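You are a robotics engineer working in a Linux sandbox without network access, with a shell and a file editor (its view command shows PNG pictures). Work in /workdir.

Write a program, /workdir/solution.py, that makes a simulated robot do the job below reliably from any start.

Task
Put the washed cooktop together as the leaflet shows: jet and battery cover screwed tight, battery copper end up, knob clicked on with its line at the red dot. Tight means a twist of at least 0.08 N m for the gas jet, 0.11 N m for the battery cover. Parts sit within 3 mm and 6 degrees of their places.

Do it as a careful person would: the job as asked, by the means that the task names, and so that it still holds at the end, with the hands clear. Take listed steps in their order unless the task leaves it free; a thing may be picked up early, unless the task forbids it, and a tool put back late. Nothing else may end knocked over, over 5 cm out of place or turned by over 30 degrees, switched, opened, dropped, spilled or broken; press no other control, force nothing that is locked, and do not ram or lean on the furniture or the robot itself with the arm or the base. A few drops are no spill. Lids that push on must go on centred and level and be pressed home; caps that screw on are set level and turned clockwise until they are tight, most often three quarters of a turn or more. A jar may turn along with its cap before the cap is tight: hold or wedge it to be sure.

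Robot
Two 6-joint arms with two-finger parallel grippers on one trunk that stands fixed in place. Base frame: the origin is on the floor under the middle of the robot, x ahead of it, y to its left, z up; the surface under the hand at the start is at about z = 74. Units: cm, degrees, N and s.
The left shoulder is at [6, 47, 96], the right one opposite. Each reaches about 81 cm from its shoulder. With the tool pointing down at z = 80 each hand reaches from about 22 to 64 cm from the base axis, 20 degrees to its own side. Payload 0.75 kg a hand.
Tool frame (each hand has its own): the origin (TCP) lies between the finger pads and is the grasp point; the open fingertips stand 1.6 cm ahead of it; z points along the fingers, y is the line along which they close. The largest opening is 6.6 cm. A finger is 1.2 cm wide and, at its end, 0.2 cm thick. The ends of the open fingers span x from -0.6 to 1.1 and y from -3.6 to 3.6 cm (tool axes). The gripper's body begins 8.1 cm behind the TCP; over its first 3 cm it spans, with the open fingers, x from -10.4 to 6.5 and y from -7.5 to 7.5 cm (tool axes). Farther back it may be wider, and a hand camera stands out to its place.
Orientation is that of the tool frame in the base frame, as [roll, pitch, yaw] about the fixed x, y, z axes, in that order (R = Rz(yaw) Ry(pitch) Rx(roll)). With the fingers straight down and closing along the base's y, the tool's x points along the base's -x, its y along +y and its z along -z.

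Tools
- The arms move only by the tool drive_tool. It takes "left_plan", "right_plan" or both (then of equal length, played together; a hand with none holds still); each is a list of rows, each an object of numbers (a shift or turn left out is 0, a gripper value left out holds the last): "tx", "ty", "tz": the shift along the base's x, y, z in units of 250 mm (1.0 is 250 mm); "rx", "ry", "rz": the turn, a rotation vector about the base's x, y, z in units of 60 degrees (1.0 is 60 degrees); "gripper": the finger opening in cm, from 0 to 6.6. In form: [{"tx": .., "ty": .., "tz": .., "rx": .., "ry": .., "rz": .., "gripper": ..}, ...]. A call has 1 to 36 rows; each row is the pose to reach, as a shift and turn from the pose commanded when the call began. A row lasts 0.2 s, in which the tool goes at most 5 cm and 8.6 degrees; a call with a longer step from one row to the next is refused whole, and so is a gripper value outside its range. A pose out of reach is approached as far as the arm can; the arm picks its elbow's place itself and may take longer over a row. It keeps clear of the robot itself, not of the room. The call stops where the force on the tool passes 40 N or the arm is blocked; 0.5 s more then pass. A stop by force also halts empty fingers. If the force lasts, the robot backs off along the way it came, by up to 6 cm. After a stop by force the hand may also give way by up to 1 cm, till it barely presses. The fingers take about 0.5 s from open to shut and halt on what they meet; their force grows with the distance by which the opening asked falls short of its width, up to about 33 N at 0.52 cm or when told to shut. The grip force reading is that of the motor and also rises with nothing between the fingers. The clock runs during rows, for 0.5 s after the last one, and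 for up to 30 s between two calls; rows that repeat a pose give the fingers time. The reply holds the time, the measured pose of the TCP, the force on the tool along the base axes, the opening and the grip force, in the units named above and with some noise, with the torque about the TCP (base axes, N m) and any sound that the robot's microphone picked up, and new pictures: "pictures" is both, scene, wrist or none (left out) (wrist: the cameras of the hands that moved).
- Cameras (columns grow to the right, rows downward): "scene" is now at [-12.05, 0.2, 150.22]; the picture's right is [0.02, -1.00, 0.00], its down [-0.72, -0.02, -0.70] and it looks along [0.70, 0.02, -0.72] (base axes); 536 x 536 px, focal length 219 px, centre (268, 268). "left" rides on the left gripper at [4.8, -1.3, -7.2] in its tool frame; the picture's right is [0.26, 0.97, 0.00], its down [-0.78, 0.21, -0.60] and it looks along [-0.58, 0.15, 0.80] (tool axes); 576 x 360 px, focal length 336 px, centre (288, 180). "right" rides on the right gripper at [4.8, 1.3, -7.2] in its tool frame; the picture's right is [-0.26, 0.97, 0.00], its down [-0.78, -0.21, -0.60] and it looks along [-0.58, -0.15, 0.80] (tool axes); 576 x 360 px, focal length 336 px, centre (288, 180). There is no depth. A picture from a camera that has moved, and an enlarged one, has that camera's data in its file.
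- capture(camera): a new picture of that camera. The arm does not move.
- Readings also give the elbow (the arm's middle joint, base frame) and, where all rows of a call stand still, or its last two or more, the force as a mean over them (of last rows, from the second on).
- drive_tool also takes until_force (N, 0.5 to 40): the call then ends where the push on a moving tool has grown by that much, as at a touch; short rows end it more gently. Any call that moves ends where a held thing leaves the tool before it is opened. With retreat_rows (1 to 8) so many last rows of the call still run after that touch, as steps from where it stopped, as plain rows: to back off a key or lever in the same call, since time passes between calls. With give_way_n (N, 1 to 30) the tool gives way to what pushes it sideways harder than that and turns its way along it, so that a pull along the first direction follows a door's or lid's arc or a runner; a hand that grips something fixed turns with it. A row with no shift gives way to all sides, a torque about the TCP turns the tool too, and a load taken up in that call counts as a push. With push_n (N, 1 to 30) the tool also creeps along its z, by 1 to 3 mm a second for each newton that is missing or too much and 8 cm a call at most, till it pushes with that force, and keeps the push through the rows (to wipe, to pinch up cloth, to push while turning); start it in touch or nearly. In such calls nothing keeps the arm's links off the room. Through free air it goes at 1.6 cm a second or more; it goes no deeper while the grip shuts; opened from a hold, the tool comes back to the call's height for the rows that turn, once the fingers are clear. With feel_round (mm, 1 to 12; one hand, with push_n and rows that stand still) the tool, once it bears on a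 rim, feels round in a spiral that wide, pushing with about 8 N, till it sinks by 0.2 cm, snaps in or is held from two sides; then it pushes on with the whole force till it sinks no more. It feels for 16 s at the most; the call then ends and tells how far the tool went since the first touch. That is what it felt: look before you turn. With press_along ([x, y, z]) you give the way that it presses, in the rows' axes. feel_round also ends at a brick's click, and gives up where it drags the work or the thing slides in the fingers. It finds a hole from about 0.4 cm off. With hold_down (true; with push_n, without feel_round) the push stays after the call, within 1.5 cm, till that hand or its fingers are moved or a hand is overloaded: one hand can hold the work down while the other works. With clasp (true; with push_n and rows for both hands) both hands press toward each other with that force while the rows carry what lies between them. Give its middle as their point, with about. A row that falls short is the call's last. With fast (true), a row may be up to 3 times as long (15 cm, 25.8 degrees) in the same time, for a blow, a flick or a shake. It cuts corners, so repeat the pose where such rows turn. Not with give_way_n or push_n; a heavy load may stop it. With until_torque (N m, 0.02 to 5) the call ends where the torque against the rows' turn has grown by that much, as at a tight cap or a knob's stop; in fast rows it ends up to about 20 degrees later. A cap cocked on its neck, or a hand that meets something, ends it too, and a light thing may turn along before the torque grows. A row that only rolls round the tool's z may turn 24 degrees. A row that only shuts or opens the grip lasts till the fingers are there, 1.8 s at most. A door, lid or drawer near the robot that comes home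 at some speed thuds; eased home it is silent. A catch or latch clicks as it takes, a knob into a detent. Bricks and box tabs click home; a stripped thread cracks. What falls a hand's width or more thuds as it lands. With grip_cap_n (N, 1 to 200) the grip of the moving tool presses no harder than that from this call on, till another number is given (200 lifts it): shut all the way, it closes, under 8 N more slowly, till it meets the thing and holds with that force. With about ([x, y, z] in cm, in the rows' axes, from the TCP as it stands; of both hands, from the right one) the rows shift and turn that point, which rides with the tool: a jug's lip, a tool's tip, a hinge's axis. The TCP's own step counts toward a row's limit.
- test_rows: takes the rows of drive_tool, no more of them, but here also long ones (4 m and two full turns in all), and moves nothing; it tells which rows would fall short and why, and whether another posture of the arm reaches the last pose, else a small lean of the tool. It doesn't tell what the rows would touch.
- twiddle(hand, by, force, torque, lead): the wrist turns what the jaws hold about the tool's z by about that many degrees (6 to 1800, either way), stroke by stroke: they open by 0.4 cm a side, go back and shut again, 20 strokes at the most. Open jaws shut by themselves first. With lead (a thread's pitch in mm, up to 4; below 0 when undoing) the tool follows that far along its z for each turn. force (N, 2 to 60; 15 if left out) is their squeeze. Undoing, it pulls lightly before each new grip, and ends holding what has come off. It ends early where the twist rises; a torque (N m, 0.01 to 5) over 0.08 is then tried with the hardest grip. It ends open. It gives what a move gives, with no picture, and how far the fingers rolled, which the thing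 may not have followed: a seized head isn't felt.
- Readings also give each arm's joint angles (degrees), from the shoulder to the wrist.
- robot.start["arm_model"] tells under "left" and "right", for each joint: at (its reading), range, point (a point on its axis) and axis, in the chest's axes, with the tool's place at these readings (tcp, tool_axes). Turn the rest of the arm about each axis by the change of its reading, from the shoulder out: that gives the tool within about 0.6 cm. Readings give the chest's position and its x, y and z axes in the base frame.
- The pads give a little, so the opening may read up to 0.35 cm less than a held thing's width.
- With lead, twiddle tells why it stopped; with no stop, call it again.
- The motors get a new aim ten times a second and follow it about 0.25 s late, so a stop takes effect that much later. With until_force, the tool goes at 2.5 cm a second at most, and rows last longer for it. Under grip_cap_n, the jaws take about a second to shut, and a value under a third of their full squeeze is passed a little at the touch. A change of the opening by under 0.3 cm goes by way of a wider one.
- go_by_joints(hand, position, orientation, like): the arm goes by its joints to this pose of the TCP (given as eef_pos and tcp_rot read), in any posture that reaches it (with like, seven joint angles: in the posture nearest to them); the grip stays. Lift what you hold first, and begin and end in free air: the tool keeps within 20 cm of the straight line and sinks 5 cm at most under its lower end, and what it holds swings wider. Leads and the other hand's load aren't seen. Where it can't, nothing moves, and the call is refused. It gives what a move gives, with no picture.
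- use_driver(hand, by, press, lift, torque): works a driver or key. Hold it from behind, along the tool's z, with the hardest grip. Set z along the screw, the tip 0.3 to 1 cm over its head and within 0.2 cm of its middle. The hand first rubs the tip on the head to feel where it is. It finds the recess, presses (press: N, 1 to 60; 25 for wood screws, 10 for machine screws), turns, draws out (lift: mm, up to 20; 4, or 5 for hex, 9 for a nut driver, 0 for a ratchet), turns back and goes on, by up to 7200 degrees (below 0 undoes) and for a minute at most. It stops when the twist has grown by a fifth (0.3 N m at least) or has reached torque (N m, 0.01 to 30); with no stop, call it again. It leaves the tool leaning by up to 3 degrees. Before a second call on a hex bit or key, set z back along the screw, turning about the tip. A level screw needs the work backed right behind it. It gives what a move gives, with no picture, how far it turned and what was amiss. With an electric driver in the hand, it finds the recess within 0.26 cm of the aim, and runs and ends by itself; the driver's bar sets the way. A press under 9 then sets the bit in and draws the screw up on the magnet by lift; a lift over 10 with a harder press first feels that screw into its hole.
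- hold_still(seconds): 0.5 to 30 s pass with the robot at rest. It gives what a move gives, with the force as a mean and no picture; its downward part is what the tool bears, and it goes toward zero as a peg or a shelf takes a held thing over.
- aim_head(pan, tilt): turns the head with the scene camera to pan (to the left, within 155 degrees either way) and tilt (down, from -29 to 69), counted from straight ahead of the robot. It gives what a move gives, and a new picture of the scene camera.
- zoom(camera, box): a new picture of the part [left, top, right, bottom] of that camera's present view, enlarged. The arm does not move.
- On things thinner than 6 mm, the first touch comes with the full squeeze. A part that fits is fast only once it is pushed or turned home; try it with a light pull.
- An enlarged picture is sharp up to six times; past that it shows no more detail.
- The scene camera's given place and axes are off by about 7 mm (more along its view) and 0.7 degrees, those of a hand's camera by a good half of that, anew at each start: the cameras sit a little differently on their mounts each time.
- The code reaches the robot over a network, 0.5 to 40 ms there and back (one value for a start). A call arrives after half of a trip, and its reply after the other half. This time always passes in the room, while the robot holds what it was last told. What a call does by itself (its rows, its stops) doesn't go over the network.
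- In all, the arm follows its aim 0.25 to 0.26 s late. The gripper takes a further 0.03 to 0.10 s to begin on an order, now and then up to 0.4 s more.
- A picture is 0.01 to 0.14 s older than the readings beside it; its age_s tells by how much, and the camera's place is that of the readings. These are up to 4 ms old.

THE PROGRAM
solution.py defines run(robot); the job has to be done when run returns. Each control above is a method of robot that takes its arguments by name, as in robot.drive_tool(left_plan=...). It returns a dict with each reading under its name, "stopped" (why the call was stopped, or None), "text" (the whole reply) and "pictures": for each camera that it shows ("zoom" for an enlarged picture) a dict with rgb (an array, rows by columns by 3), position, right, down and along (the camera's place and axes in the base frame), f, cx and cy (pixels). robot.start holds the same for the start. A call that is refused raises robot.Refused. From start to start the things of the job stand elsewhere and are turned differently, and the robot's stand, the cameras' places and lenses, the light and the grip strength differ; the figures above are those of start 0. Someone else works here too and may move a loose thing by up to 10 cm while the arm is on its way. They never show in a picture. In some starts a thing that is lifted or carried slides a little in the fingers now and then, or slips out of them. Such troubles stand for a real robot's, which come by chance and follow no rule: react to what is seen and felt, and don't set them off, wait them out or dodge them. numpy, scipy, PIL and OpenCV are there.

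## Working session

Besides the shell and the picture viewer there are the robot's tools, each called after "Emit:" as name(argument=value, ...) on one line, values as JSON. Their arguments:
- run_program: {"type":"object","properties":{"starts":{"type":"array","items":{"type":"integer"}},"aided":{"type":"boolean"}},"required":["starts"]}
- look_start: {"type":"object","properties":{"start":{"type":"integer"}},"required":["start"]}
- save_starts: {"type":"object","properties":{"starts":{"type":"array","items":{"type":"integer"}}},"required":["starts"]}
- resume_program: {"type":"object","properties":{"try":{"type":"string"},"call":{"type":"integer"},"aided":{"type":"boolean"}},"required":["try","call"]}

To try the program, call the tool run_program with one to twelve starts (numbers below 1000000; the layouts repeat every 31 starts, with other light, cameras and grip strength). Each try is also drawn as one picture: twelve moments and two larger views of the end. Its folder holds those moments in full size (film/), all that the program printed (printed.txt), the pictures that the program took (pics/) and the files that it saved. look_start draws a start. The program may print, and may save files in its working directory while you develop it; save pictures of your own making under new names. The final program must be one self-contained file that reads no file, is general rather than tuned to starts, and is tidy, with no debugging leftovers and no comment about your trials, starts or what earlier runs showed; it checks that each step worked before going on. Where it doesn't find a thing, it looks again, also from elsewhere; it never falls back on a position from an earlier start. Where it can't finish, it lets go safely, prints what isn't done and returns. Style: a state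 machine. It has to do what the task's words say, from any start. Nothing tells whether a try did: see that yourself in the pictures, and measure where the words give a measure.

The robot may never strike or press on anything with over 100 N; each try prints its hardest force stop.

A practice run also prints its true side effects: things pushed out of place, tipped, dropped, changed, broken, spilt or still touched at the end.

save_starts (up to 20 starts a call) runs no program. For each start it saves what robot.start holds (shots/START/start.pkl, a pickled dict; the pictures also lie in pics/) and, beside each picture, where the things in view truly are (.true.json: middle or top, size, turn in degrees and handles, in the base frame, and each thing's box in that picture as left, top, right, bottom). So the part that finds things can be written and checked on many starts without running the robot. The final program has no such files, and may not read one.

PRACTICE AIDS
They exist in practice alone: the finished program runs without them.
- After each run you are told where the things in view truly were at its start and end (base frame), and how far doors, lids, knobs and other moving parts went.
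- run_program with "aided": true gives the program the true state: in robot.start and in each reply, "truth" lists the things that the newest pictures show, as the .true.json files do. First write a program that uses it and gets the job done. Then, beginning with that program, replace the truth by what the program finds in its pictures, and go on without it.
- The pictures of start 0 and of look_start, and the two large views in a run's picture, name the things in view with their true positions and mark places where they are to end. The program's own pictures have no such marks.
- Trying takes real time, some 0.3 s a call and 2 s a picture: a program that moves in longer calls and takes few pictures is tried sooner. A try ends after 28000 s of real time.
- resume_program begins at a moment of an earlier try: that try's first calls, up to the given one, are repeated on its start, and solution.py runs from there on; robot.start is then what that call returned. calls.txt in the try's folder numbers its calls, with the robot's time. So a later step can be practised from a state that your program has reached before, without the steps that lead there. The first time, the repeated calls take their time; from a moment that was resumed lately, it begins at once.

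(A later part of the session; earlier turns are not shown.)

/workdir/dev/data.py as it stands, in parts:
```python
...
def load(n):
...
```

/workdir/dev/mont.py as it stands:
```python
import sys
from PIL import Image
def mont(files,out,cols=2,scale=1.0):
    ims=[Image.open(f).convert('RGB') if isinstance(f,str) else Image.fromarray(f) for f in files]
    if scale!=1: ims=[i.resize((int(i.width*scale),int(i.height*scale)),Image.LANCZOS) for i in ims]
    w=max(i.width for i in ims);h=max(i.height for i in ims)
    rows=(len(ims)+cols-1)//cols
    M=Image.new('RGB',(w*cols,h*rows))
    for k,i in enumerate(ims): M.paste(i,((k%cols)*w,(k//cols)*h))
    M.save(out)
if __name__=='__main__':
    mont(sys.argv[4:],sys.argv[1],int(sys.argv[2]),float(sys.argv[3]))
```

```bash
cd /workdir && cat src/h_plan.py
```

```text
# ---------------------------------------------------------------- room to move

class Space:
    """The things that an arm has to keep clear of."""

    def __init__(self, things):
        self.things = things
        self.centres = np.array([thing.centre for thing in things])
        self.radii = np.array([thing.shape.radius for thing in things])

    def gap(self, body, far):
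        """How far a body is from the nearest thing, up to `far`."""
        apart = norm(self.centres - body.centre) - self.radii - body.shape.radius
        near = [thing for thing, gap in zip(self.things, apart) if gap < far]
        if not near:
            return far
        points = np.concatenate([thing.probes for thing in near])
        return min(gaps_to(near, body.probes, far).min(), gaps_to([body], points, far).min())

    def room(self, arm, q, opening, most=3.0):
        """The least gap round an arm, as a multiple of what each of its pieces needs."""
        bodies = arm.fingers(arm.tool_at(q), opening) + arm.body(q)
        for body, need in zip(bodies, (0.12, 0.4, 0.6, 0.8)):
            most = min(most, self.gap(body, most * need) / need)
            if most < 1:
                break
        return most

    def passage(self, arm, postures, opening, load):
        """The least gap along a way, as a share of what is wanted so far from its ends."""
        fine = [postures[0]]
        for a, b in zip(postures, postures[1:]):
            fine += list(np.linspace(a, b, int(norm((b - a) * JOINT_SWEEP) / 2.5) + 2)[1:])
        gone = np.cumsum(norm(np.diff(fine, axis=0) * JOINT_SWEEP))
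        least = 1.0
        for q, wanted in zip(fine[1:], np.minimum(0.3 * np.minimum(gone, gone[-1] - gone), 2.5)):
            if wanted > 0.3 and least > 0:
                T = arm.tool_at(q)
                bodies = arm.fingers(T, opening) + arm.body(q)[:2]
                bodies += [load.at(T @ load.pose)] if load else []
                least = min(least, *[self.gap(body, wanted) / wanted for body in bodies])
        return least

    def route(self, arm, goal, opening, load=None):
        """Postures that lead an arm to a goal, over or round the things."""
        start, best = arm.q, (0.35, None)
        lifts = [np.array([0, -up, bend, 0, 0, 0]) for up, bend in
                 ((0, 0), (6, 2), (12, 5), (20, 10), (8, -3), (30, 25))]
        ways = [[start + a, goal + b] for a, b in product(lifts, lifts)]
        ways.sort(key=lambda way: norm(way[0] - start) + norm(way[1] - goal))
        ways += [[start + a, arm.parked, goal + b] for a, b in product(lifts[:4], lifts[:4])]
        for way in ways:
            way = [np.clip(q, JOINT_LOW, JOINT_HIGH) for q in way] + [goal]
            share = self.passage(arm, [start] + way, opening, load)
            if share > best[0]:
                best = (share, way)
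            if share > 0.95:
                break
        if best[1] is None:
            raise Trouble(f"no free way for the {arm.side} arm")
        return best[1]


# ---------------------------------------------------------------- ways to hold a part

PAD_MIDDLE = 0.25       # along the tool's x
BACK_OFF = 3.5          # how far from a part the open hand starts to close in
ACROSS = turn(2, 90)


@dataclass(eq=False)
class Pinch:
    """A place where a part can be gripped."""
    frame: np.ndarray       # on the part; the fingers close along its y
    width: float
    ahead: float            # how far ahead of the TCP that place is to lie
    cost: float = 0.0
    skew: int = 0           # how far askew the part may stand; the closing fingers turn it straight


PINCHES = {
    JET: [Pinch(shift(z=1.25), 1.72, 0.95)],
    GUARD: [Pinch(shift(y=6.93, z=1.1) @ turn(0, -14), 0.2, 1.0)],
    CUP: [Pinch(shift(z=2.75), 5.8, 0.6)],
    RING: [Pinch(shift(z=1.05), 5.8, 1.1)],
    CROWN: [Pinch(shift(z=2.6), 3.4, 1.15), Pinch(shift(z=1.8), 3.4, 0.8, 1)],
    CAP: [Pinch(shift(z=1.2), 3.8, 1.05)],
    SUPPORT: [Pinch(shift(0, 0, 5.0), 1.0, 0.4), Pinch(shift(0.2, 0, 7.3), 1.0, 0.3, 0.1),
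              Pinch(shift(2.2, 0, 7.6), 1.0, 0.5, 0.5), Pinch(shift(4.2, 0, 7.9), 1.0, 0.8, 1.5),
              Pinch(shift(z=4.2) @ ACROSS, 1.56, 0.9, 0.3), Pinch(shift(z=3.1) @ ACROSS, 1.56, 0.8, 0.2),
              Pinch(shift(z=1.5), 1.0, 0.6, 0.5)],
    BATTERY: [Pinch(shift(z=4.4), 1.4, 0.9), Pinch(shift(z=2.8), 1.4, 1.2, 1),
              Pinch(shift(z=0.8), 1.4, 1.2, 1)],
    KNOB: [Pinch(shift(z=2.3), 1.15, 0.95, skew=15), Pinch(shift(z=2.35), 1.15, 1.1, 0.7, skew=60),
           *[Pinch(shift(x, 0, 2.35), 1.15, 1.1, 1.2, skew=30) for x in (-1, 1)],
           Pinch(shift(z=2.1) @ ACROSS, 3.9, 0.6, 0.8), Pinch(shift(z=0.4), 4.2, 1.1, 1.5)],
    COVER: [Pinch(shift(z=1.7), 2.96, 0.7)],
}


@dataclass(eq=False)
class Hold:
    shape: Shape
    pinch: Pinch
    tool: np.ndarray        # in the part's frame

    @property
    def opening(self):
        return min(self.pinch.width + 1.1 + self.pinch.skew / 24, WIDEST)

    def spins(self, picking=False):
        """The turns about the part's own axis that leave this the same hold."""
        if self.shape.round:
            return range(0, 360, 10)
        return steps(self.pinch.skew * picking, 15)


@lru_cache(maxsize=None)
def holds_on(shape):
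    """The holds in which the hand touches a part at the pinch alone."""
    part, holds = Space([Thing(shape, np.eye(4))]), []
    flips = [0] if shape.round and shape is not GUARD else [0, 180]
    for pinch, lean, flip in product(PINCHES[shape], range(-180, 180, 6), flips):
        tool = pinch.frame @ leaning(0, lean) @ turn(2, flip) @ shift(-PAD_MIDDLE, 0, -pinch.ahead)
        bodies = finger_shape(pinch.width + 0.5), knuckle_shape(pinch.width), palm_shape(0)
        if all(part.gap(Thing(body, tool), 1) > need for body, need in zip(bodies, (0.1, 0.3, 0.5))):
            holds.append(Hold(shape, pinch, tool))
    return holds


@dataclass
class Berth:
    """How an arm meets a part that stands somewhere."""
    arm: Arm
    hold: Hold
    spin: float
    tool: np.ndarray
    cost: float
    away: np.ndarray = None     # the way by which the open hand comes and goes
    stroke: float = 0.0         # how far the arm can turn the part clockwise from here

    @property
    def gripping(self):
        width = self.hold.pinch.width
        return max(width - 0.55, 0.12) < self.arm.opening < width + 0.4


def strain(arm, T):
    """How awkward a tool pose is for an arm; infinite where it is out of reach."""
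    if T[2, 2] > 0.3:
        return np.inf
    q = arm.joints_for(T)
    spare = np.minimum(q - JOINT_LOW, JOINT_HIGH - q)
    if spare.min() < 0.4:
        return np.inf
    twisted = (q[3] / 150) ** 2 + (q[5] / 250) ** 2
    return (ramp(spare, 22, 0) ** 2 + ramp(spare, 2.5, 0)).sum() + 0.6 * (1 + T[2, 2]) + twisted


def berths(arm, hold, place, rise, picking=False):
    """The berths in reach for a hold on a part that also rises from its place, the easiest first."""
    found = []
    for spin in hold.spins(picking):
        T = place @ turn(2, spin) @ hold.tool
        cost = strain(arm, T)
        if cost < np.inf:
            cost = max(cost, strain(arm, shift(z=rise) @ T))
            cost += abs(spin) / 30 * (not hold.shape.round) + hold.pinch.cost / 2
            found.append(Berth(arm, hold, spin, T, cost))
    return sorted([berth for berth in found if berth.cost < np.inf], key=lambda berth: berth.cost)


def cleared(berth, space, rise):
    """The berth with its way out and the cost of its tightness, or None if it lacks room."""
    arm, opening, T = berth.arm, berth.hold.opening, berth.tool
    there = space.room(arm, arm.joints_for(T), opening)
    if there < 1:
        return None
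    there = min(there, space.room(arm, arm.joints_for(shift(z=rise) @ T), opening))
    room, best = 0.7, None
    for away in (-T[:3, 2], unit(UP - T[:3, 2]), UP):
        way = [arm.joints_for(pose(at=away * out) @ T) for out in (1.0, 2.2, BACK_OFF)]
        if allowed(way[-1]) and there > room + 0.3:
            along = min(there, *[space.room(arm, q, opening) for q in way])
            if along > room + 0.3:
                room, best = along, away
    return None if best is None else replace(berth, cost=berth.cost + 0.5 * (3 - room), away=best)


def best_berth(candidates, space, rise):
    best = None
    for berth in candidates:
        if best and berth.cost >= best.cost:
            break
        berth = cleared(berth, space, rise)
        if berth and (not best or berth.cost < best.cost):
            best = berth
    return best


def screwing_berth(candidates, space, rise):
    """The berth from which a part is best turned clockwise, in long strokes."""
    free, strokes = {}, []
    for berth in candidates:
        q = berth.arm.joints_for(berth.tool)
        if berth.cost < 2.2 and space.room(berth.arm, q, berth.hold.opening, 1.5) >= 1.5:
            free[berth.spin] = (berth, q)
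    for spin, (berth, last) in free.items():
        cost = berth.cost
        for stroke in range(10, 130, 10):
            further, q = free.get((spin - stroke) % 360, (None, last))
            if further is None or np.abs(q - last).max() > 40:
                break
            cost, last = max(cost, further.cost), q
            strokes.append(replace(berth, cost=cost + 80 / stroke, stroke=stroke))
    strokes = sorted([berth for berth in strokes if berth.stroke >= 30], key=lambda berth: berth.cost)
    return best_berth(strokes[:12], space, rise)


# ---------------------------------------------------------------- plans

MEETING_POINT = np.array([40.0, 0.0, 100.0])
HAND_OVER, PUT_DOWN = 1.5, 3.0      # what a change of hold costs


@dataclass
class Meeting:
    """Two hands on one part in the air."""
    giving: Berth
    taking: Berth
    cost: float


def hand_bodies(berth, T, outs):
    opening = berth.hold.opening
    shapes = finger_shape(opening), knuckle_shape(opening), berth.arm.palm
    return [Thing(shape, T @ shift(z=-out)) for out in outs for shape in shapes]


def meeting(giver, taker, spin, space):
    """Where the arms of two berths can have their holds on one part, or None."""
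    a, b = giver.hold.tool, turn(2, spin) @ taker.hold.tool
    giving = Space(hand_bodies(giver, a, [0]))
    needs = (0.35, 1.0, 1.5) * 2
    if any(giving.gap(body, 1.5) < need for body, need in zip(hand_bodies(taker, b, (0, 1.5)), needs)):
        return None
    facing = Rotation.align_vectors([[0, taker.arm.outward, 0]], [a[:3, 2] - b[:3, 2]])[0].as_matrix()
    middle = pose(at=-(a[:3, 3] + b[:3, 3]) / 2)
    places = [pose(at=MEETING_POINT) @ turn(1, angle) @ pose(facing) @ middle for angle in range(0, 360, 15)]
    costs = [strain(giver.arm, place @ a) + strain(taker.arm, place @ b) for place in places]
    if min(costs) == np.inf:
        return None
    place = places[np.argmin(costs)]
    pair = [replace(berth, tool=place @ T, away=-(place @ T)[:3, 2]) for berth, T in ((giver, a), (taker, b))]
    postures = [berth.arm.joints_for(berth.tool) for berth in pair]
    for berth, q, other in zip(pair, postures, (1, 0)):
        around = Space(space.things + pair[other].arm.body(postures[other])[1:])
        if around.room(berth.arm, q, berth.hold.opening) < 2.9:
            return None
    return Meeting(*pair, min(costs) / 2)


def varied(found):
    """The cheapest berths, thinned so that no two have nearly the same hold."""
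    kept = []
    for berth in sorted(filter(None, found), key=lambda berth: berth.cost):
        if not any(other.arm is berth.arm and other.hold.pinch is berth.hold.pinch
                   and norm(difference(other.hold.tool, berth.hold.tool)[3:]) < 15 for other in kept):
            kept.append(berth)
    return kept[:40]


class Planner:
    """Finds the holds that take a part from where it is to the place of a step."""

    def __init__(self, rig, scene, step):
        self.rig, self.scene, self.step = rig, scene, step
        self.space = Space([thing for thing in scene.things
                            if thing not in scene.loose or thing.shape is not step.shape])
        self.picking = lru_cache(maxsize=None)(self.picking)

    def placing(self, arm, hold):
        step = self.step
        rise = step.hover - step.let_go
        candidates = berths(arm, hold, self.scene.place_of(step) @ shift(z=step.let_go), rise)
        return (screwing_berth if step.fastening == "screw" else best_berth)(candidates, self.space, rise)

    def picking(self, arm, hold, part):
        rise, space = self.scene.rise_for(part), Space([part, *self.scene.without(part)])
        return best_berth(berths(arm, hold, part.pose, rise, picking=True), space, rise)

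    @cached_property
    def endings(self):
        """All the ways to set the part in its place, the cheapest first."""
        found = [self.placing(arm, hold) for arm in self.rig.arms for hold in holds_on(self.step.shape)]
        return sorted(filter(None, found), key=lambda berth: berth.cost)

    def direct(self, part):
        """The cost and the berth of the best pick whose hold serves at the part's place too."""
        best = (np.inf, None)
        for ending in self.endings:
            pick = ending.cost < best[0] and self.picking(ending.arm, ending.hold, part)
            if pick and ending.cost + pick.cost < best[0]:
                best = (ending.cost + pick.cost, pick)
        return best

    def passing(self, givers):
        """The best meeting in which the other arm takes the part in a hold that has an ending."""
        pairs, best = [], None
        for giver, taker in product(givers, varied(self.endings)):
            for spin in taker.hold.spins()[::3] if giver.arm is not taker.arm else []:
                a, b = giver.hold.tool, turn(2, spin) @ taker.hold.tool
                alike, close = a[:3, 2] @ b[:3, 2], ramp(norm(a[:3, 3] - b[:3, 3]), 4, 0)
                if alike < 0.6 - 0.6 * close:
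                    pairs.append((giver.cost + taker.cost + alike / 2 + close, giver, taker, spin))
        for cost, giver, taker, spin in sorted(pairs, key=lambda pair: pair[0])[:600]:
            if best and cost + HAND_OVER > best.cost - 0.4:
                break
            met = meeting(giver, taker, spin, self.space)
            if met and (not best or cost + HAND_OVER + met.cost < best.cost):
                best = replace(met, cost=cost + HAND_OVER + met.cost)
        return best

    def putting_down(self, arm, hold, useful=True, taken=None):
        """A free place for a held part, and the berth there; if `useful`, one with a direct pick."""
        shape, best, space = hold.shape, (np.inf, None, None), Space(self.scene.without(taken))
        for spot, rest in product(self.scene.free_spots(shape, arm.outward), shape.rests):
            for part in resting(shape, rest, spot)[::2]:
                berth = best_berth(berths(arm, hold, part.pose, 2.5), space, 2.5)
                if berth and berth.cost < best[0]:
                    cost = berth.cost + (self.direct(part)[0] if useful else 0)
                    best = (cost, part, berth) if cost < best[0] else best
            if best[1]:
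                break
        return best

    def fetching(self, part):
        """The cost and the berth of the best pick, with a change of hold on the way if need be."""
        best = self.direct(part)
        if self.endings and best[0] > self.endings[0].cost + HAND_OVER + 1.5:
            picks = varied(self.picking(arm, hold, part)
                           for arm in self.rig.arms for hold in holds_on(part.shape))
            met = self.passing(picks)
            if met and met.cost < best[0]:
                best = (met.cost, self.picking(met.giving.arm, met.giving.hold, part))
            for pick in picks[:6]:
                if best[0] > pick.cost + PUT_DOWN + 2:
                    cost = pick.cost + PUT_DOWN + self.putting_down(pick.arm, pick.hold, taken=part)[0]
                    best = (cost, pick) if cost < best[0] else best
        return best
```

```bash
cd /workdir && cat exp/trace.py exp/x1.py exp/x2.py dev/lib.py dev/ed.py; ls runs runs/018_start0 | head -150
```

```text
import time as _time, pickle as _pickle, traceback as _tb, os as _os
np.set_printoptions(precision=2,suppress=True,linewidth=220)
_J={}; _F=open('trace.txt','w') if __name__!='__dev__' else None
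_NM={id(v):k.lower() for k,v in list(globals().items()) if isinstance(v,Shape)}
def LOG(*a):
    j=_J.get('j'); print('%6.1f'%(j.rig.reply['time'] if j else 0),*[round(float(x),2) if isinstance(x,float) else x for x in a],file=_F,flush=True)
def _draw(view,things,others=()):
    im=(255*(np.clip(view.rgb,0,255)/255.)**.7).astype(np.uint8)
    for i,t in enumerate(things):
        P,_=outline(view,t,[o for o in list(things)+list(others) if o is not t],120)
        for p in view.project(P): im[max(int(p[1])-1,0):int(p[1])+1,int(p[0])]=((0,255,0),(255,0,255),(0,255,255))[min(i,2)]
    return im
def SAVE(tag,views,things,others=()):
    _J['n']=_J.get('n',0)+1; name='o%03d_%s.jpg'%(_J['n'],tag)
    ims=[_draw(v,things,others) for v in views]; ims=[cv2.resize(i,(i.shape[1]*360//i.shape[0],360)) for i in ims]
    if ims: cv2.imwrite(name,np.hstack(ims)[...,::-1],[cv2.IMWRITE_JPEG_QUALITY,88])
    return name
_snap=snap
def snap(views,guesses,others,*a,**k):
    r=_snap(views,guesses,others,*a,**k); j=_J['j']
    if _J.get('state') not in('survey',):
        t=r[0]; nm=SAVE(_J['state']+'_'+_NM[id(t.shape)],views,[t,j.scene.cooktop],others); g=guesses[0]
        LOG('  snap',nm,'score',r[1],'moved',difference(uprighted(g.pose,t.pose) if t.shape.round else t.pose,g.pose),'at',t.centre,'tilt',tilt(t.pose))
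        if _J.get('dump'): _pickle.dump(dict(views=[dict(rgb=v.rgb.astype(np.uint8),f=v.f,cx=v.middle[0],cy=v.middle[1],place=v.place,steel=v.steel,hands=v.hands) for v in views],guesses=[g.pose for g in guesses],shape=_NM[id(t.shape)],found=t.pose,W=j.scene.cooktop.pose,things=[(_NM[id(o.shape)],o.pose) for o in others if id(o.shape) in _NM],hands=[(a.side,a.tool,a.opening,a.q) for a in j.rig.arms]),open(nm[:-4]+'.pkl','wb'))
    return r
_register=register
_look=Rig.look
def _looked(self,*a):
    v=_look(self,*a); v.hands=[(a.side,a.tool,a.opening,[t.pose for t in a.body()]) for a in self.arms]; return v
Rig.look=_looked
def _swung(s,r,dt,point,start,first,last,**k):
    if last: LOG('  swing',difference(s.tool,start)[5],'tq',np.array(s.reading('ft_torque')),'F',np.array(s.reading('force')),*_J.get('truth',lambda:[])())
def register(view,*a):
    p=view.place; r=_register(view,*a); D=view.place@inverse(p); LOG('  reg',r,apply(D,a[2])-a[2]); return r
def _wrap(cls,name,after):
    f=getattr(cls,name)
    def g(self,*a,**k):
        t=self.rig.reply['time']; r=f(self,*a,**k); after(self,r,self.rig.reply['time']-t,*a,**k); return r
    setattr(cls,name,g)
def _settled(s,r,dt,goal,tip=np.eye(4),within=.08):
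    if within<.12: LOG('  settle',s.side,difference(s.tool@tip,goal),'dt',dt)
_wrap(Arm,'settle',_settled)
_wrap(Arm,'grip',lambda s,r,dt,o,*a,**k:LOG('  grip',s.side,o,'->',s.reading('grip_width'),s.reading('finger_force'),s.rig.reply.get('sound') or ''))
def _nudged(s,r,dt,goal,tip,gains=None,pushing=False):
    if pushing: j=_J['j']; LOG('   push',difference(s.tool@tip,goal),'h',(s.tool@tip)[2,3]-j.scene.place_of(j.step)[2,3],'F',np.array(s.reading('force')).round().astype(int),'lag',s.lag[1:3])
_wrap(Arm,'nudge',_nudged); _wrap(Arm,'swing',_swung)
def _called(self,control,**k):
    r=_call(self,control,**k)
    if r.get('stopped'): LOG('  STOP',r['stopped'])
    for l in r['text'].split('\n'):
        if 'sound' in l.lower() or 'heard' in l.lower(): LOG('  SOUND',l)
    return r
_call=Rig.call; Rig.call=_called
_fp=Scene.find_parts
def _find_parts(self,views,wanted,*a):
    t=_time.process_time(); n=len(self.loose); _fp(self,views,wanted,*a)
    if wanted: LOG('  sought',[_NM[id(s)] for s in wanted],a,'got',[_NM[id(p.shape)] for p in self.loose[n:]],'cpu',_time.process_time()-t)
Scene.find_parts=_find_parts
_se=Scene.search
def _search(self,view,shape,*a):
    r=_se(self,view,shape,*a)
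    if r[1]>.3: LOG('     search',_NM[id(shape)],r[1],r[0].centre)
    return r
Scene.search=_search
_mis=misplacement
def misplacement(part,place):
    r=_mis(part,place); LOG('  misplacement',np.array(r)); return r
def _state(name):
    f=getattr(Job,name)
    def g(self):
        _J['j']=self; _J['state']=name; t=_time.process_time()
        b=self.berth; LOG(name.upper(),self.todo[0].name if self.todo else '',*(['%s str%d pinch%d lean%d az%d cost%.1f'%(b.arm.side,b.stroke,PINCHES[b.hold.shape].index(b.hold.pinch),180-tilt(b.tool),heading(b.tool[:,2]),b.cost)] if b and name in('pick','align','start_thread') else []))
        try: r=f(self)
        except Trouble as e: LOG('TROUBLE',e); raise
        if name=='survey': LOG('  found',[(_NM[id(p.shape)],p.centre.round(1).tolist(),int(tilt(p.pose))) for p in self.scene.loose],'missing',[_NM[id(s)] for s in self.missing()],'furn',[(_NM[id(p.shape)],p.pose[:2,3].round(1).tolist()) for p in self.scene.trays+self.scene.furniture[2:]])
        if name=='calibrate': LOG('  W',to_twist(self.scene.cooktop.pose))
        if _time.process_time()-t>8: LOG('  cpu',_time.process_time()-t)
        return r
    setattr(Job,name,g)
def trace_states():
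    for s in State: _state(s.name.lower())
STEPS[:]=STEPS[11:]+STEPS[:11]
def _truth():
    j=_J['j']; j.free_arm.look() if 0 else j.rig.call('capture',camera='scene'); key=j.step.name.split()[-1]
    return [(t['centre'],t['yaw'],t['tilt']) for t in j.rig.reply.get('truth',[]) if key in t['name'].split()[-1] or 'cooktop' in t['name']]
_J['truth']=_truth
_tighten=Job.tighten
def _more(self):
    r=_tighten(self); arm=self.arm; start=shift(z=-self.step.let_go/2)@self.berth.tool; tw=self.step.twist
    for t in (.3,.45,.7,3):
        LOG('EXTRA',t); self.step.twist=t; arm.settle(start,within=.15); arm.grip(0); self.stroke(start)
    if self.step.shape is JET: del self.todo[1:]
    return r
Job.tighten=_more
_J['dump']=1
trace_states()
import pickle
def run(robot):
    global SLID
    np.set_printoptions(precision=2,suppress=True,linewidth=220)
    rig=Rig(robot); F=open('trace.txt','w'); RAW=[]; rng=np.random.default_rng(int(abs(rig.left.q[0])*1000))
    send=Arm.send
    def logged(s,rows,**k):
        r=send(s,rows,**k); RAW.append((s.side,np.array(rows),s.q,s.reading('force'),s.reading('ft_torque'),r['time'],TAG[0])); return r
    TAG=['']; Arm.send=logged; RAW.append((rig.left.q,rig.right.q))
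    for a in rig.arms: a.travel([a.parked])
    for a,T in [(rig.right,shift(47,-2,90)@leaning(55,30)),(rig.right,shift(32,5,90)@leaning(61,6)),(rig.left,shift(38,6,90)@leaning(-52,0)),(rig.left,shift(55,0,90)@leaning(-45,42))]:
        for v in rng.permutation([0,1,0,1]):
            SLID=(1e9,.1)[v]; tip=shift(z=2.5); G=shift(*rng.uniform(-1,1,3))@T
            TAG[0]='travel'; a.travel([a.joints_for(shift(-3,3*a.outward,8)@G),a.joints_for(shift(z=3.8)@G)]); TAG[0]='settle'; a.settle(shift(z=2.6)@G,within=.3)
            G=displaced(G,rng.normal(0,1,6)*(.2,.2,.1,1,1,1))@tip; t=rig.reply['time']
            a.settle(shift(z=2)@G,tip,.08); e=difference(a.tool@tip,shift(z=2)@G); t=rig.reply['time']-t
            E=[]; nudge=a.nudge
            def ln(*x,**k): nudge(*x,**k); E.append(difference(a.tool@tip,G))
            a.nudge=ln; TAG[0]='lower'; a.lower(G,tip,1.3); del a.nudge; E=np.array(E)
            print(a.side[0],int(180-tilt(T)),'v',v,'settle %.1fs %.2f %.1f'%(t,norm(e[:2]),norm(e[3:])),'lat',(norm(E[:,:2])*100).astype(int),'z',(E[:,2]*10).round().astype(int),'rot %.1f'%norm(E[:,3:]).max(),file=F,flush=True)
        if a is rig.right and T[0,3]<40: TAG[0]='travel'; a.travel([a.q+(0,-8,0,0,0,0),a.parked])
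    pickle.dump(RAW,open('raw.pkl','wb'))
import glob,sys,pickle,json,time
sys.path.insert(0,'/workdir/dev')
_src=''.join(open(f).read() for f in sorted(glob.glob('/workdir/src/*.py')))
open('/tmp/_sol.py','w').write(_src)
exec(compile(_src,'/tmp/_sol.py','exec'))
from mont import mont
from PIL import Image
np.set_printoptions(precision=2,suppress=True,linewidth=200)
def loadpic(p):
    c=json.load(open(p+'.json')); c={k:(np.array(v) if isinstance(v,list) else v) for k,v in c.items()}; c['rgb']=np.array(Image.open(p+'.png').convert('RGB')); return c
def draw(view,things,others=(),scale=1,gamma=.7,cols=((0,255,0),(255,0,255),(0,255,255)),n=250):
    im=(255*(np.clip(view.rgb,0,255)/255.)**gamma).astype(np.uint8)
    if scale!=1: im=cv2.resize(im,None,fx=scale,fy=scale,interpolation=cv2.INTER_CUBIC)
    for i,t in enumerate(things):
        P,_=outline(view,t,[o for o in list(things)+list(others) if o is not t and o.shape is not t.shape],n)
        for p in view.project(P)*scale: im[int(p[1]),int(p[0])]=cols[i%len(cols)]; im[int(p[1])-1,int(p[0])]=cols[i%len(cols)]
    return im
class Fake:
    Refused=RuntimeError
    def __init__(s,n): s.start=pickle.load(open(f'/workdir/shots/{n}/start.pkl','rb'))
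SH={k.lower():v for k,v in list(globals().items()) if isinstance(v,Shape)}
def dump(f):
    D=pickle.load(open(glob.glob(f)[0],'rb')); D['v']=[View(p,p['place'],p['steel']) for p in D['views']]; S=SH[D['shape']]
    D['g']=[Thing(S,T) for T in D['guesses']]; D['t']=Thing(S,D['found']); D['o']=[Thing(SH[n],T) for n,T in D['things']]
    for v,p in zip(D['v'],D['views']):
        v.body=[]
        for side,T,o,b in p.get('hands',D['hands']):
            v.body+=[Thing(finger_shape(round(o,2)),T),Thing(knuckle_shape(round(o,2)),T)]
            if 'hands' in p: v.body+=[Thing(palm_shape(-1 if side=='left' else 1),b[0]),Thing(LINK,b[1]),Thing(LINK,b[2])]
    return D
def crop(v,things,others,c,r,size=400,gamma=.6):
    p=v.project(c); h=r/v.pixel_size(c); k=size/(2*h); M=np.array([[k,0,size/2-k*(p[0]-.5)],[0,k,size/2-k*(p[1]-.5)]])
    im=cv2.warpAffine((255*(np.clip(v.rgb,0,255)/255.)**gamma).astype(np.uint8),M,(size,size),flags=cv2.INTER_CUBIC)
    for i,t in enumerate(things):
        P,_=outline(v,t,[o for o in list(things)+list(others) if o is not t],70)
        for u in (v.project(P)-p)*k+size/2: cv2.circle(im,(int(u[0]),int(u[1])),1,((0,255,0),(255,0,255),(0,255,255))[i%3],-1)
    return im
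def sub(p,*pairs):
    p='/workdir/'+p; s=open(p).read()
    for a,b in pairs:
        assert a in s,(p,a)
        s=s.replace(a,b)
    open(p,'w').write(s)
runs:
002_start1
004_start0
005_start0
006_start0
007_start0
007_start16
008_start16
009_start16
010_start16
011_start27
011_start3
012_start1
012_start11
012_start12
012_start20
012_start23
012_start30
012_start4
012_start9
013_start4
014_start4
015_start4
016_start1
016_start4
017_start1
017_start4
018_start0
018_start1
018_start7
019_start0
019_start7

runs/018_start0:
calls.txt
film
film.png
o001_choose_battery.jpg
o001_choose_battery.pkl
o002_pick_battery.jpg
o002_pick_battery.pkl
o003_align_battery.jpg
o003_align_battery.pkl
o004_check_battery.jpg
o004_check_battery.pkl
o005_choose_knob.jpg
o005_choose_knob.pkl
o006_choose_knob.jpg
o006_choose_knob.pkl
o007_pick_knob.jpg
o007_pick_knob.pkl
o008_align_knob.jpg
o008_align_knob.pkl
o009_align_knob.jpg
o009_align_knob.pkl
o010_align_knob.jpg
o010_align_knob.pkl
o011_align_knob.jpg
o011_align_knob.pkl
o012_check_knob.jpg
o012_check_knob.pkl
o013_choose_cover.jpg
o013_choose_cover.pkl
o014_pick_cover.jpg
o014_pick_cover.pkl
o015_align_cover.jpg
o015_align_cover.pkl
o016_align_cover.jpg
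o016_align_cover.pkl
o017_align_cover.jpg
o017_align_cover.pkl
o018_align_cover.jpg
o018_align_cover.pkl
o019_align_cover.jpg
o019_align_cover.pkl
o020_align_cover.jpg
o020_align_cover.pkl
o021_check_cover.jpg
o021_check_cover.pkl
o022_check_cover.jpg
o022_check_cover.pkl
o023_check_cover.jpg
o023_check_cover.pkl
o024_choose_cover.jpg
o024_choose_cover.pkl
o025_choose_cover.jpg
o025_choose_cover.pkl
o026_choose_cover.jpg
o026_choose_cover.pkl
o027_choose_cover.jpg
o027_choose_cover.pkl
o028_choose_cover.jpg
o028_choose_cover.pkl
o029_choose_cover.jpg
o029_choose_cover.pkl
o030_choose_cover.jpg
o030_choose_cover.pkl
o031_choose_cover.jpg
o031_choose_cover.pkl
o032_choose_cover.jpg
o032_choose_cover.pkl
o033_choose_cover.jpg
o033_choose_cover.pkl
o034_choose_cover.jpg
o034_choose_cover.pkl
o035_choose_cover.jpg
o035_choose_cover.pkl
o036_choose_cover.jpg
o036_choose_cover.pkl
o037_choose_cover.jpg
o037_choose_cover.pkl
o038_choose_cover.jpg
o038_choose_cover.pkl
o039_choose_cover.jpg
o039_choose_cover.pkl
o040_choose_cover.jpg
o040_choose_cover.pkl
o041_choose_cover.jpg
o041_choose_cover.pkl
o042_choose_cover.jpg
o042_choose_cover.pkl
o043_choose_cover.jpg
o043_choose_cover.pkl
pics
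printed.txt
solution.py
trace.txt
```

View /workdir/start0/pics/000_scene.png

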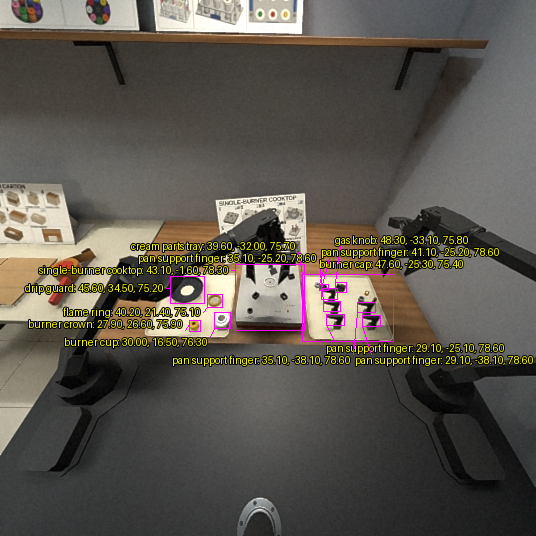

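```bash
cd /workdir && grep -v "   push\|  reg\|search" runs/018_start0/trace.txt | sed -n '/CHOOSE battery cover/,$p' | head -90 | cut -c1-210
```

```text
 353.0 CHOOSE battery cover
 368.7   snap o013_choose_cover.jpg score 0.56 moved [-0.08  0.11  0.1   0.98  1.05 -0.  ] at [47.9  49.02 75.4 ] tilt 1.44
 368.7 PICK battery cover left str0 pinch0 lean1 az137 cost0.0
 376.9   snap o014_pick_cover.jpg score 0.53 moved [-0.06 -0.04 -0.01 -0.22 -0.24 -0.  ] at [47.83 48.99 75.38] tilt 1.11
 392.9   settle left [ 0.74  0.    0.38 -0.51  0.26  0.15] dt 8.9
 394.1   grip left 0 -> 2.77 32.9 
 396.2 CARRY battery cover
 404.9 ALIGN battery cover left str120 pinch0 lean0 az129 cost0.7
 415.1   snap o015_align_cover.jpg score 0.36 moved [-0.57  0.07 -0.53  2.43  4.05 -0.05] at [31.37  6.06 85.27] tilt 4.13
 415.1   snap o016_align_cover.jpg score 0.52 moved [-2.06 -0.09 -1.01 -1.97 48.38 -2.01] at [30.98  6.01 85.33] tilt 2.39
 415.1   misplacement [0.43 3.23 2.39]
 424.5   settle left [ 0.29  0.07 -0.27 -1.99 -0.75 -0.07] dt 9.4
 424.5   snap o017_align_cover.jpg score 0.59 moved [0.17 0.06 0.03 1.16 0.28 0.01] at [31.84  6.22 84.86] tilt 0.96
 424.5   misplacement [0.48 2.76 0.96]
 432.4   settle left [ 0.46  0.08 -0.27 -0.82 -0.47  0.1 ] dt 7.9
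 432.4   snap o018_align_cover.jpg score 0.6 moved [-0.    0.03  0.01  0.05 -0.02  0.  ] at [31.84  6.2  84.84] tilt 0.92
 432.4   misplacement [0.47 2.75 0.92]
 440.3   settle left [ 0.45  0.09 -0.25 -0.78 -0.49 -0.1 ] dt 7.9
 440.3 INSERT battery cover
 448.9 TROUBLE the battery cover does not go in
 448.9 RECOVER battery cover
 451.0 CARRY battery cover
 463.7 ALIGN battery cover left str120 pinch0 lean0 az29 cost0.7
 474.4   snap o019_align_cover.jpg score 0.63 moved [-0.08 -0.02  0.03  0.62  2.36 -0.01] at [31.77  6.15 85.4 ] tilt 2.2
 474.4   misplacement [0.34 3.3  2.2 ]
 482.3   settle left [ 0.51 -0.02 -0.08 -0.29  0.02  0.25] dt 7.9
 482.3 INSERT battery cover
 489.9 TROUBLE the battery cover does not go in
 489.9 RECOVER battery cover
 492.0 CARRY battery cover
 499.3 ALIGN battery cover left str120 pinch0 lean3 az-4 cost0.7
 509.5   snap o020_align_cover.jpg score 0.57 moved [-0.06 -0.01  0.04  0.05  0.16 -0.  ] at [31.48  6.34 85.22] tilt 0.55
 509.5   misplacement [0.28 3.12 0.55]
 517.4   settle left [ 0.32 -0.04 -0.16 -1.24 -0.53 -0.04] dt 7.9
 517.4 INSERT battery cover
 526.9 START_THREAD battery cover left str120 pinch0 lean3 az-4 cost0.7
 541.3   swing -119.13 tq [-0.09 -0.21  0.18] F [-8.8 12.5 14. ] ([43.1, -1.6, 78.3], -91.0, 0) ([31.4, 5.7, 82.5], 68.0, 0)
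 543.4   grip left 4.06 -> 4.07 0.1 
 548.1 CHECK battery cover
 550.0   grip left 4.06 -> 4.07 0.0 
 552.0   snap o021_check_cover.jpg score 0.6 moved [ 0.12 -0.13 -0.25  1.01  1.03 -0.02] at [31.54  6.05 82.2 ] tilt 0.71
 552.0   misplacement [0.14 0.1  0.71]
 552.0 TIGHTEN battery cover
 565.2   grip left 0 -> 2.81 32.9 
 570.1   swing -119.13 tq [0.26 0.32 0.11] F [ 11.4 -17.4  -7.2] ([43.1, -1.6, 78.3], -91.0, 0) ([31.4, 5.8, 82.5], -51.0, 0)
 572.3   grip left 4.06 -> 4.1 0.1 
 579.1   grip left 0 -> 2.81 33.0 
 586.1   swing -120.12 tq [0.02 0.16 0.03] F [  5.9 -13.5   0.2] ([43.1, -1.6, 78.3], -91.0, 0) ([31.4, 5.8, 82.4], -170.0, 0)
 588.0   grip left 4.06 -> 4.1 0.1 
 594.1   grip left 0 -> 2.81 32.3 
 600.7   swing -120.1 tq [ 0.21 -0.1   0.06] F [ 3.2 -8.5  0.3] ([43.1, -1.6, 78.3], -91.0, 0) ([31.4, 5.8, 82.3], 71.0, 0)
 603.1   grip left 4.06 -> 4.07 0.0 
 613.0   grip left 0 -> 2.77 32.9 
 619.5   swing -119.99 tq [ 0.35 -0.12  0.04] F [ 4.8 -9.4 -5.5] ([43.1, -1.6, 78.3], -91.0, 0) ([31.4, 5.7, 82.3], -47.0, 0)
 621.7   grip left 4.06 -> 4.07 0.1 
 628.7   grip left 0 -> 2.77 32.6 
 637.2   swing -118.78 tq [ 0.2  -0.09  0.2 ] F [ 3.7 -6.6 -3. ] ([43.1, -1.6, 78.3], -91.0, 0) ([31.4, 5.7, 82.2], -166.0, 0)
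 639.3   grip left 4.06 -> 4.07 0.0 
 652.7   grip left 0 -> 2.77 32.9 
 654.0   STOP stopped in row 4 (left hand): the torque grew by the amount asked; the commanded pose is now the measured one
 654.0   swing -11.17 tq [ 0.15  0.05 -0.26] F [ 3.5 -5.8  1.1] ([43.1, -1.7, 78.3], -91.0, 0) ([31.4, 5.7, 82.2], -174.0, 0)
 656.2   grip left 4.06 -> 4.07 0.0 
 662.4   grip left 0 -> 2.81 33.1 
 663.5   STOP stopped in row 3 (left hand): the torque grew by the amount asked; the commanded pose is now the measured one
 663.5   swing -3.71 tq [ 0.02  0.08 -0.35] F [ 4.2 -5.   1.2] ([43.1, -1.7, 78.3], -91.0, 0) ([31.4, 5.7, 82.2], -172.0, 0)
 665.4   grip left 4.06 -> 4.07 0.0 
 666.4 EXTRA 0.3
 670.5   grip left 0 -> 2.81 32.9 
 671.8   STOP stopped in row 3 (left hand): the torque grew by the amount asked; the commanded pose is now the measured one
 671.8   swing -8.62 tq [ 0.21  0.12 -0.27] F [ 2.1 -4.1  0.1] ([43.1, -1.6, 78.3], -91.0, 0) ([31.4, 5.7, 82.2], -174.0, 0)
 673.7   grip left 4.06 -> 4.07 0.1 
 674.9 EXTRA 0.45
 680.0   grip left 0 -> 2.81 32.9 
 681.4   STOP stopped in row 3 (left hand): the torque grew by the amount asked; the commanded pose is now the measured one
 681.4   swing -10.36 tq [-0.01  0.01 -0.15] F [ 0.2  0.1 -0.9] ([43.1, -1.6, 78.3], -91.0, 0) ([31.4, 5.7, 82.2], -174.0, 0)
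 683.6   grip left 4.06 -> 4.07 0.0 
 684.7 EXTRA 0.7
 688.9   grip left 0 -> 2.81 32.8 
 696.6   swing -118.35 tq [0.24 0.13 0.42] F [  5.6 -14.6  -5.3] ([43.1, -1.6, 78.3], -91.0, 0) ([31.4, 5.7, 82.2], -174.0, 0)
 698.8   grip left 4.06 -> 4.03 0.0 
 703.5 EXTRA 3
 709.6   grip left 0 -> 2.84 33.3 
 714.5   swing -117.93 tq [ 0.24 -0.01  0.37] F [  4.4 -13.4  -4.1] ([43.2, -1.6, 78.3], -91.0, 0) ([31.5, 5.8, 82.2], -175.0, 0)
 716.5   grip left 4.06 -> 4.03 0.1 
 721.2 CHECK battery cover
 723.1   grip left 4.06 -> 4.03 0.0 
 725.1   snap o022_check_cover.jpg score 0.62 moved [-0.24  0.36 -1.25  0.34  0.56 -0.01] at [31.71  6.43 81.84] tilt 0.83
 725.1   misplacement [ 0.47 -0.26  0.83]
 735.5   snap o023_check_cover.jpg score 0.48 moved [-0.19  0.4  -0.94  2.73 -0.24  0.04] at [31.73  6.43 82.15] tilt 1.87
 735.5   misplacement [0.54 0.05 1.87]
```

```bash
cd /workdir && python3 dev/mont.py /tmp/m.jpg 1 1 runs/018_start0/o021_check_cover.jpg runs/018_start0/o022_check_cover.jpg runs/018_start0/o023_check_cover.jpg; cat dev/mont.py; cat runs/018_start0/printed.txt | head -30; python3 -c "
import json;d=json.load(open('shots/0/pics/000_scene.true.json'));print(d if not isinstance(d,list) else d[:3])" | cut -c1-1500
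```

```text
import sys
from PIL import Image
def mont(files,out,cols=2,scale=1.0):
    ims=[Image.open(f).convert('RGB') if isinstance(f,str) else Image.fromarray(f) for f in files]
    if scale!=1: ims=[i.resize((int(i.width*scale),int(i.height*scale)),Image.LANCZOS) for i in ims]
    w=max(i.width for i in ims);h=max(i.height for i in ims)
    rows=(len(ims)+cols-1)//cols
    M=Image.new('RGB',(w*cols,h*rows))
    for k,i in enumerate(ims): M.paste(i,((k%cols)*w,(k//cols)*h))
    M.save(out)
if __name__=='__main__':
    mont(sys.argv[4:],sys.argv[1],int(sys.argv[2]),float(sys.argv[3]))
insert: the battery cover does not go in
insert: the battery cover does not go in
check: the battery cover does not sit right
choose: the battery cover is not where it was
choose: the battery cover is not where it was
choose: the battery cover is not where it was
choose: the battery cover is not where it was
choose: the battery cover is not where it was
choose: the battery cover is not to be seen
Not done: battery cover, gas jet, drip guard, burner cup, flame ring, burner crown, burner cap, pan support 1, pan support 2, pan support 5, pan support 3, pan support 4
{'time_s': 0.0, 'things': [{'name': 'single-burner cooktop', 'centre': [43.1, -1.6, 78.3], 'size': [25.0, 31.9, 8.6], 'yaw': -91.0, 'tilt': 0, 'foot_top_z': [74.0, 82.6], 'box': [235, 264, 304, 330]}, {'name': 'drip guard', 'centre': [45.6, 34.5, 75.2], 'size': [14.4, 14.4, 1.7], 'yaw': -90.0, 'tilt': 0, 'foot_top_z': [74.4, 76.1], 'box': [170, 276, 204, 303]}, {'name': 'burner cup', 'centre': [30.0, 16.5, 76.3], 'size': [5.8, 5.8, 3.8], 'yaw': 104.0, 'tilt': 0, 'foot_top_z': [74.4, 78.2], 'box': [214, 312, 230, 328]}, {'name': 'flame ring', 'centre': [40.2, 21.4, 75.1], 'size': [5.8, 5.8, 1.4], 'yaw': 156.0, 'tilt': 0, 'foot_top_z':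 [74.4, 75.8], 'box': [207, 294, 222, 307]}, {'name': 'burner crown', 'centre': [27.9, 26.6, 75.9], 'size': [3.4, 3.4, 3.0], 'yaw': -22.0, 'tilt': 0, 'foot_top_z': [74.4, 77.4], 'box': [189, 320, 200, 331]}, {'name': 'burner cap', 'centre': [47.6, -25.3, 75.4], 'size': [3.8, 3.8, 1.8], 'yaw': -48.0, 'tilt': 25, 'foot_top_z': [73.6, 77.2], 'box': [319, 284, 328, 290]}, {'name': 'pan support finger', 'centre': [29.1, -25.1, 78.6], 'size': [6.2, 1.0, 8.4], 'yaw': -90.0, 'tilt': 1, 'foot_top_z': [74.3, 82.8], 'box': [326, 314, 344, 325]}, {'name': 'pan support finger', 'centre': [35.1, -25.2, 78.6], 'size': [6.2, 1.0, 8.4], 'yaw': -90.0, 'tilt': 1, 'foot_top_z': [74.3, 82.8], 'box': [323, 301, 340, 311]}, {'name': 'pan support finger', 'centre': [41.1, -25.2, 78.6], 'size': [6.2, 1.0, 8.4], 'yaw': -90.0, 'tilt': 1, 'foot_top_z': [74.3, 82.8], 'box': [
```

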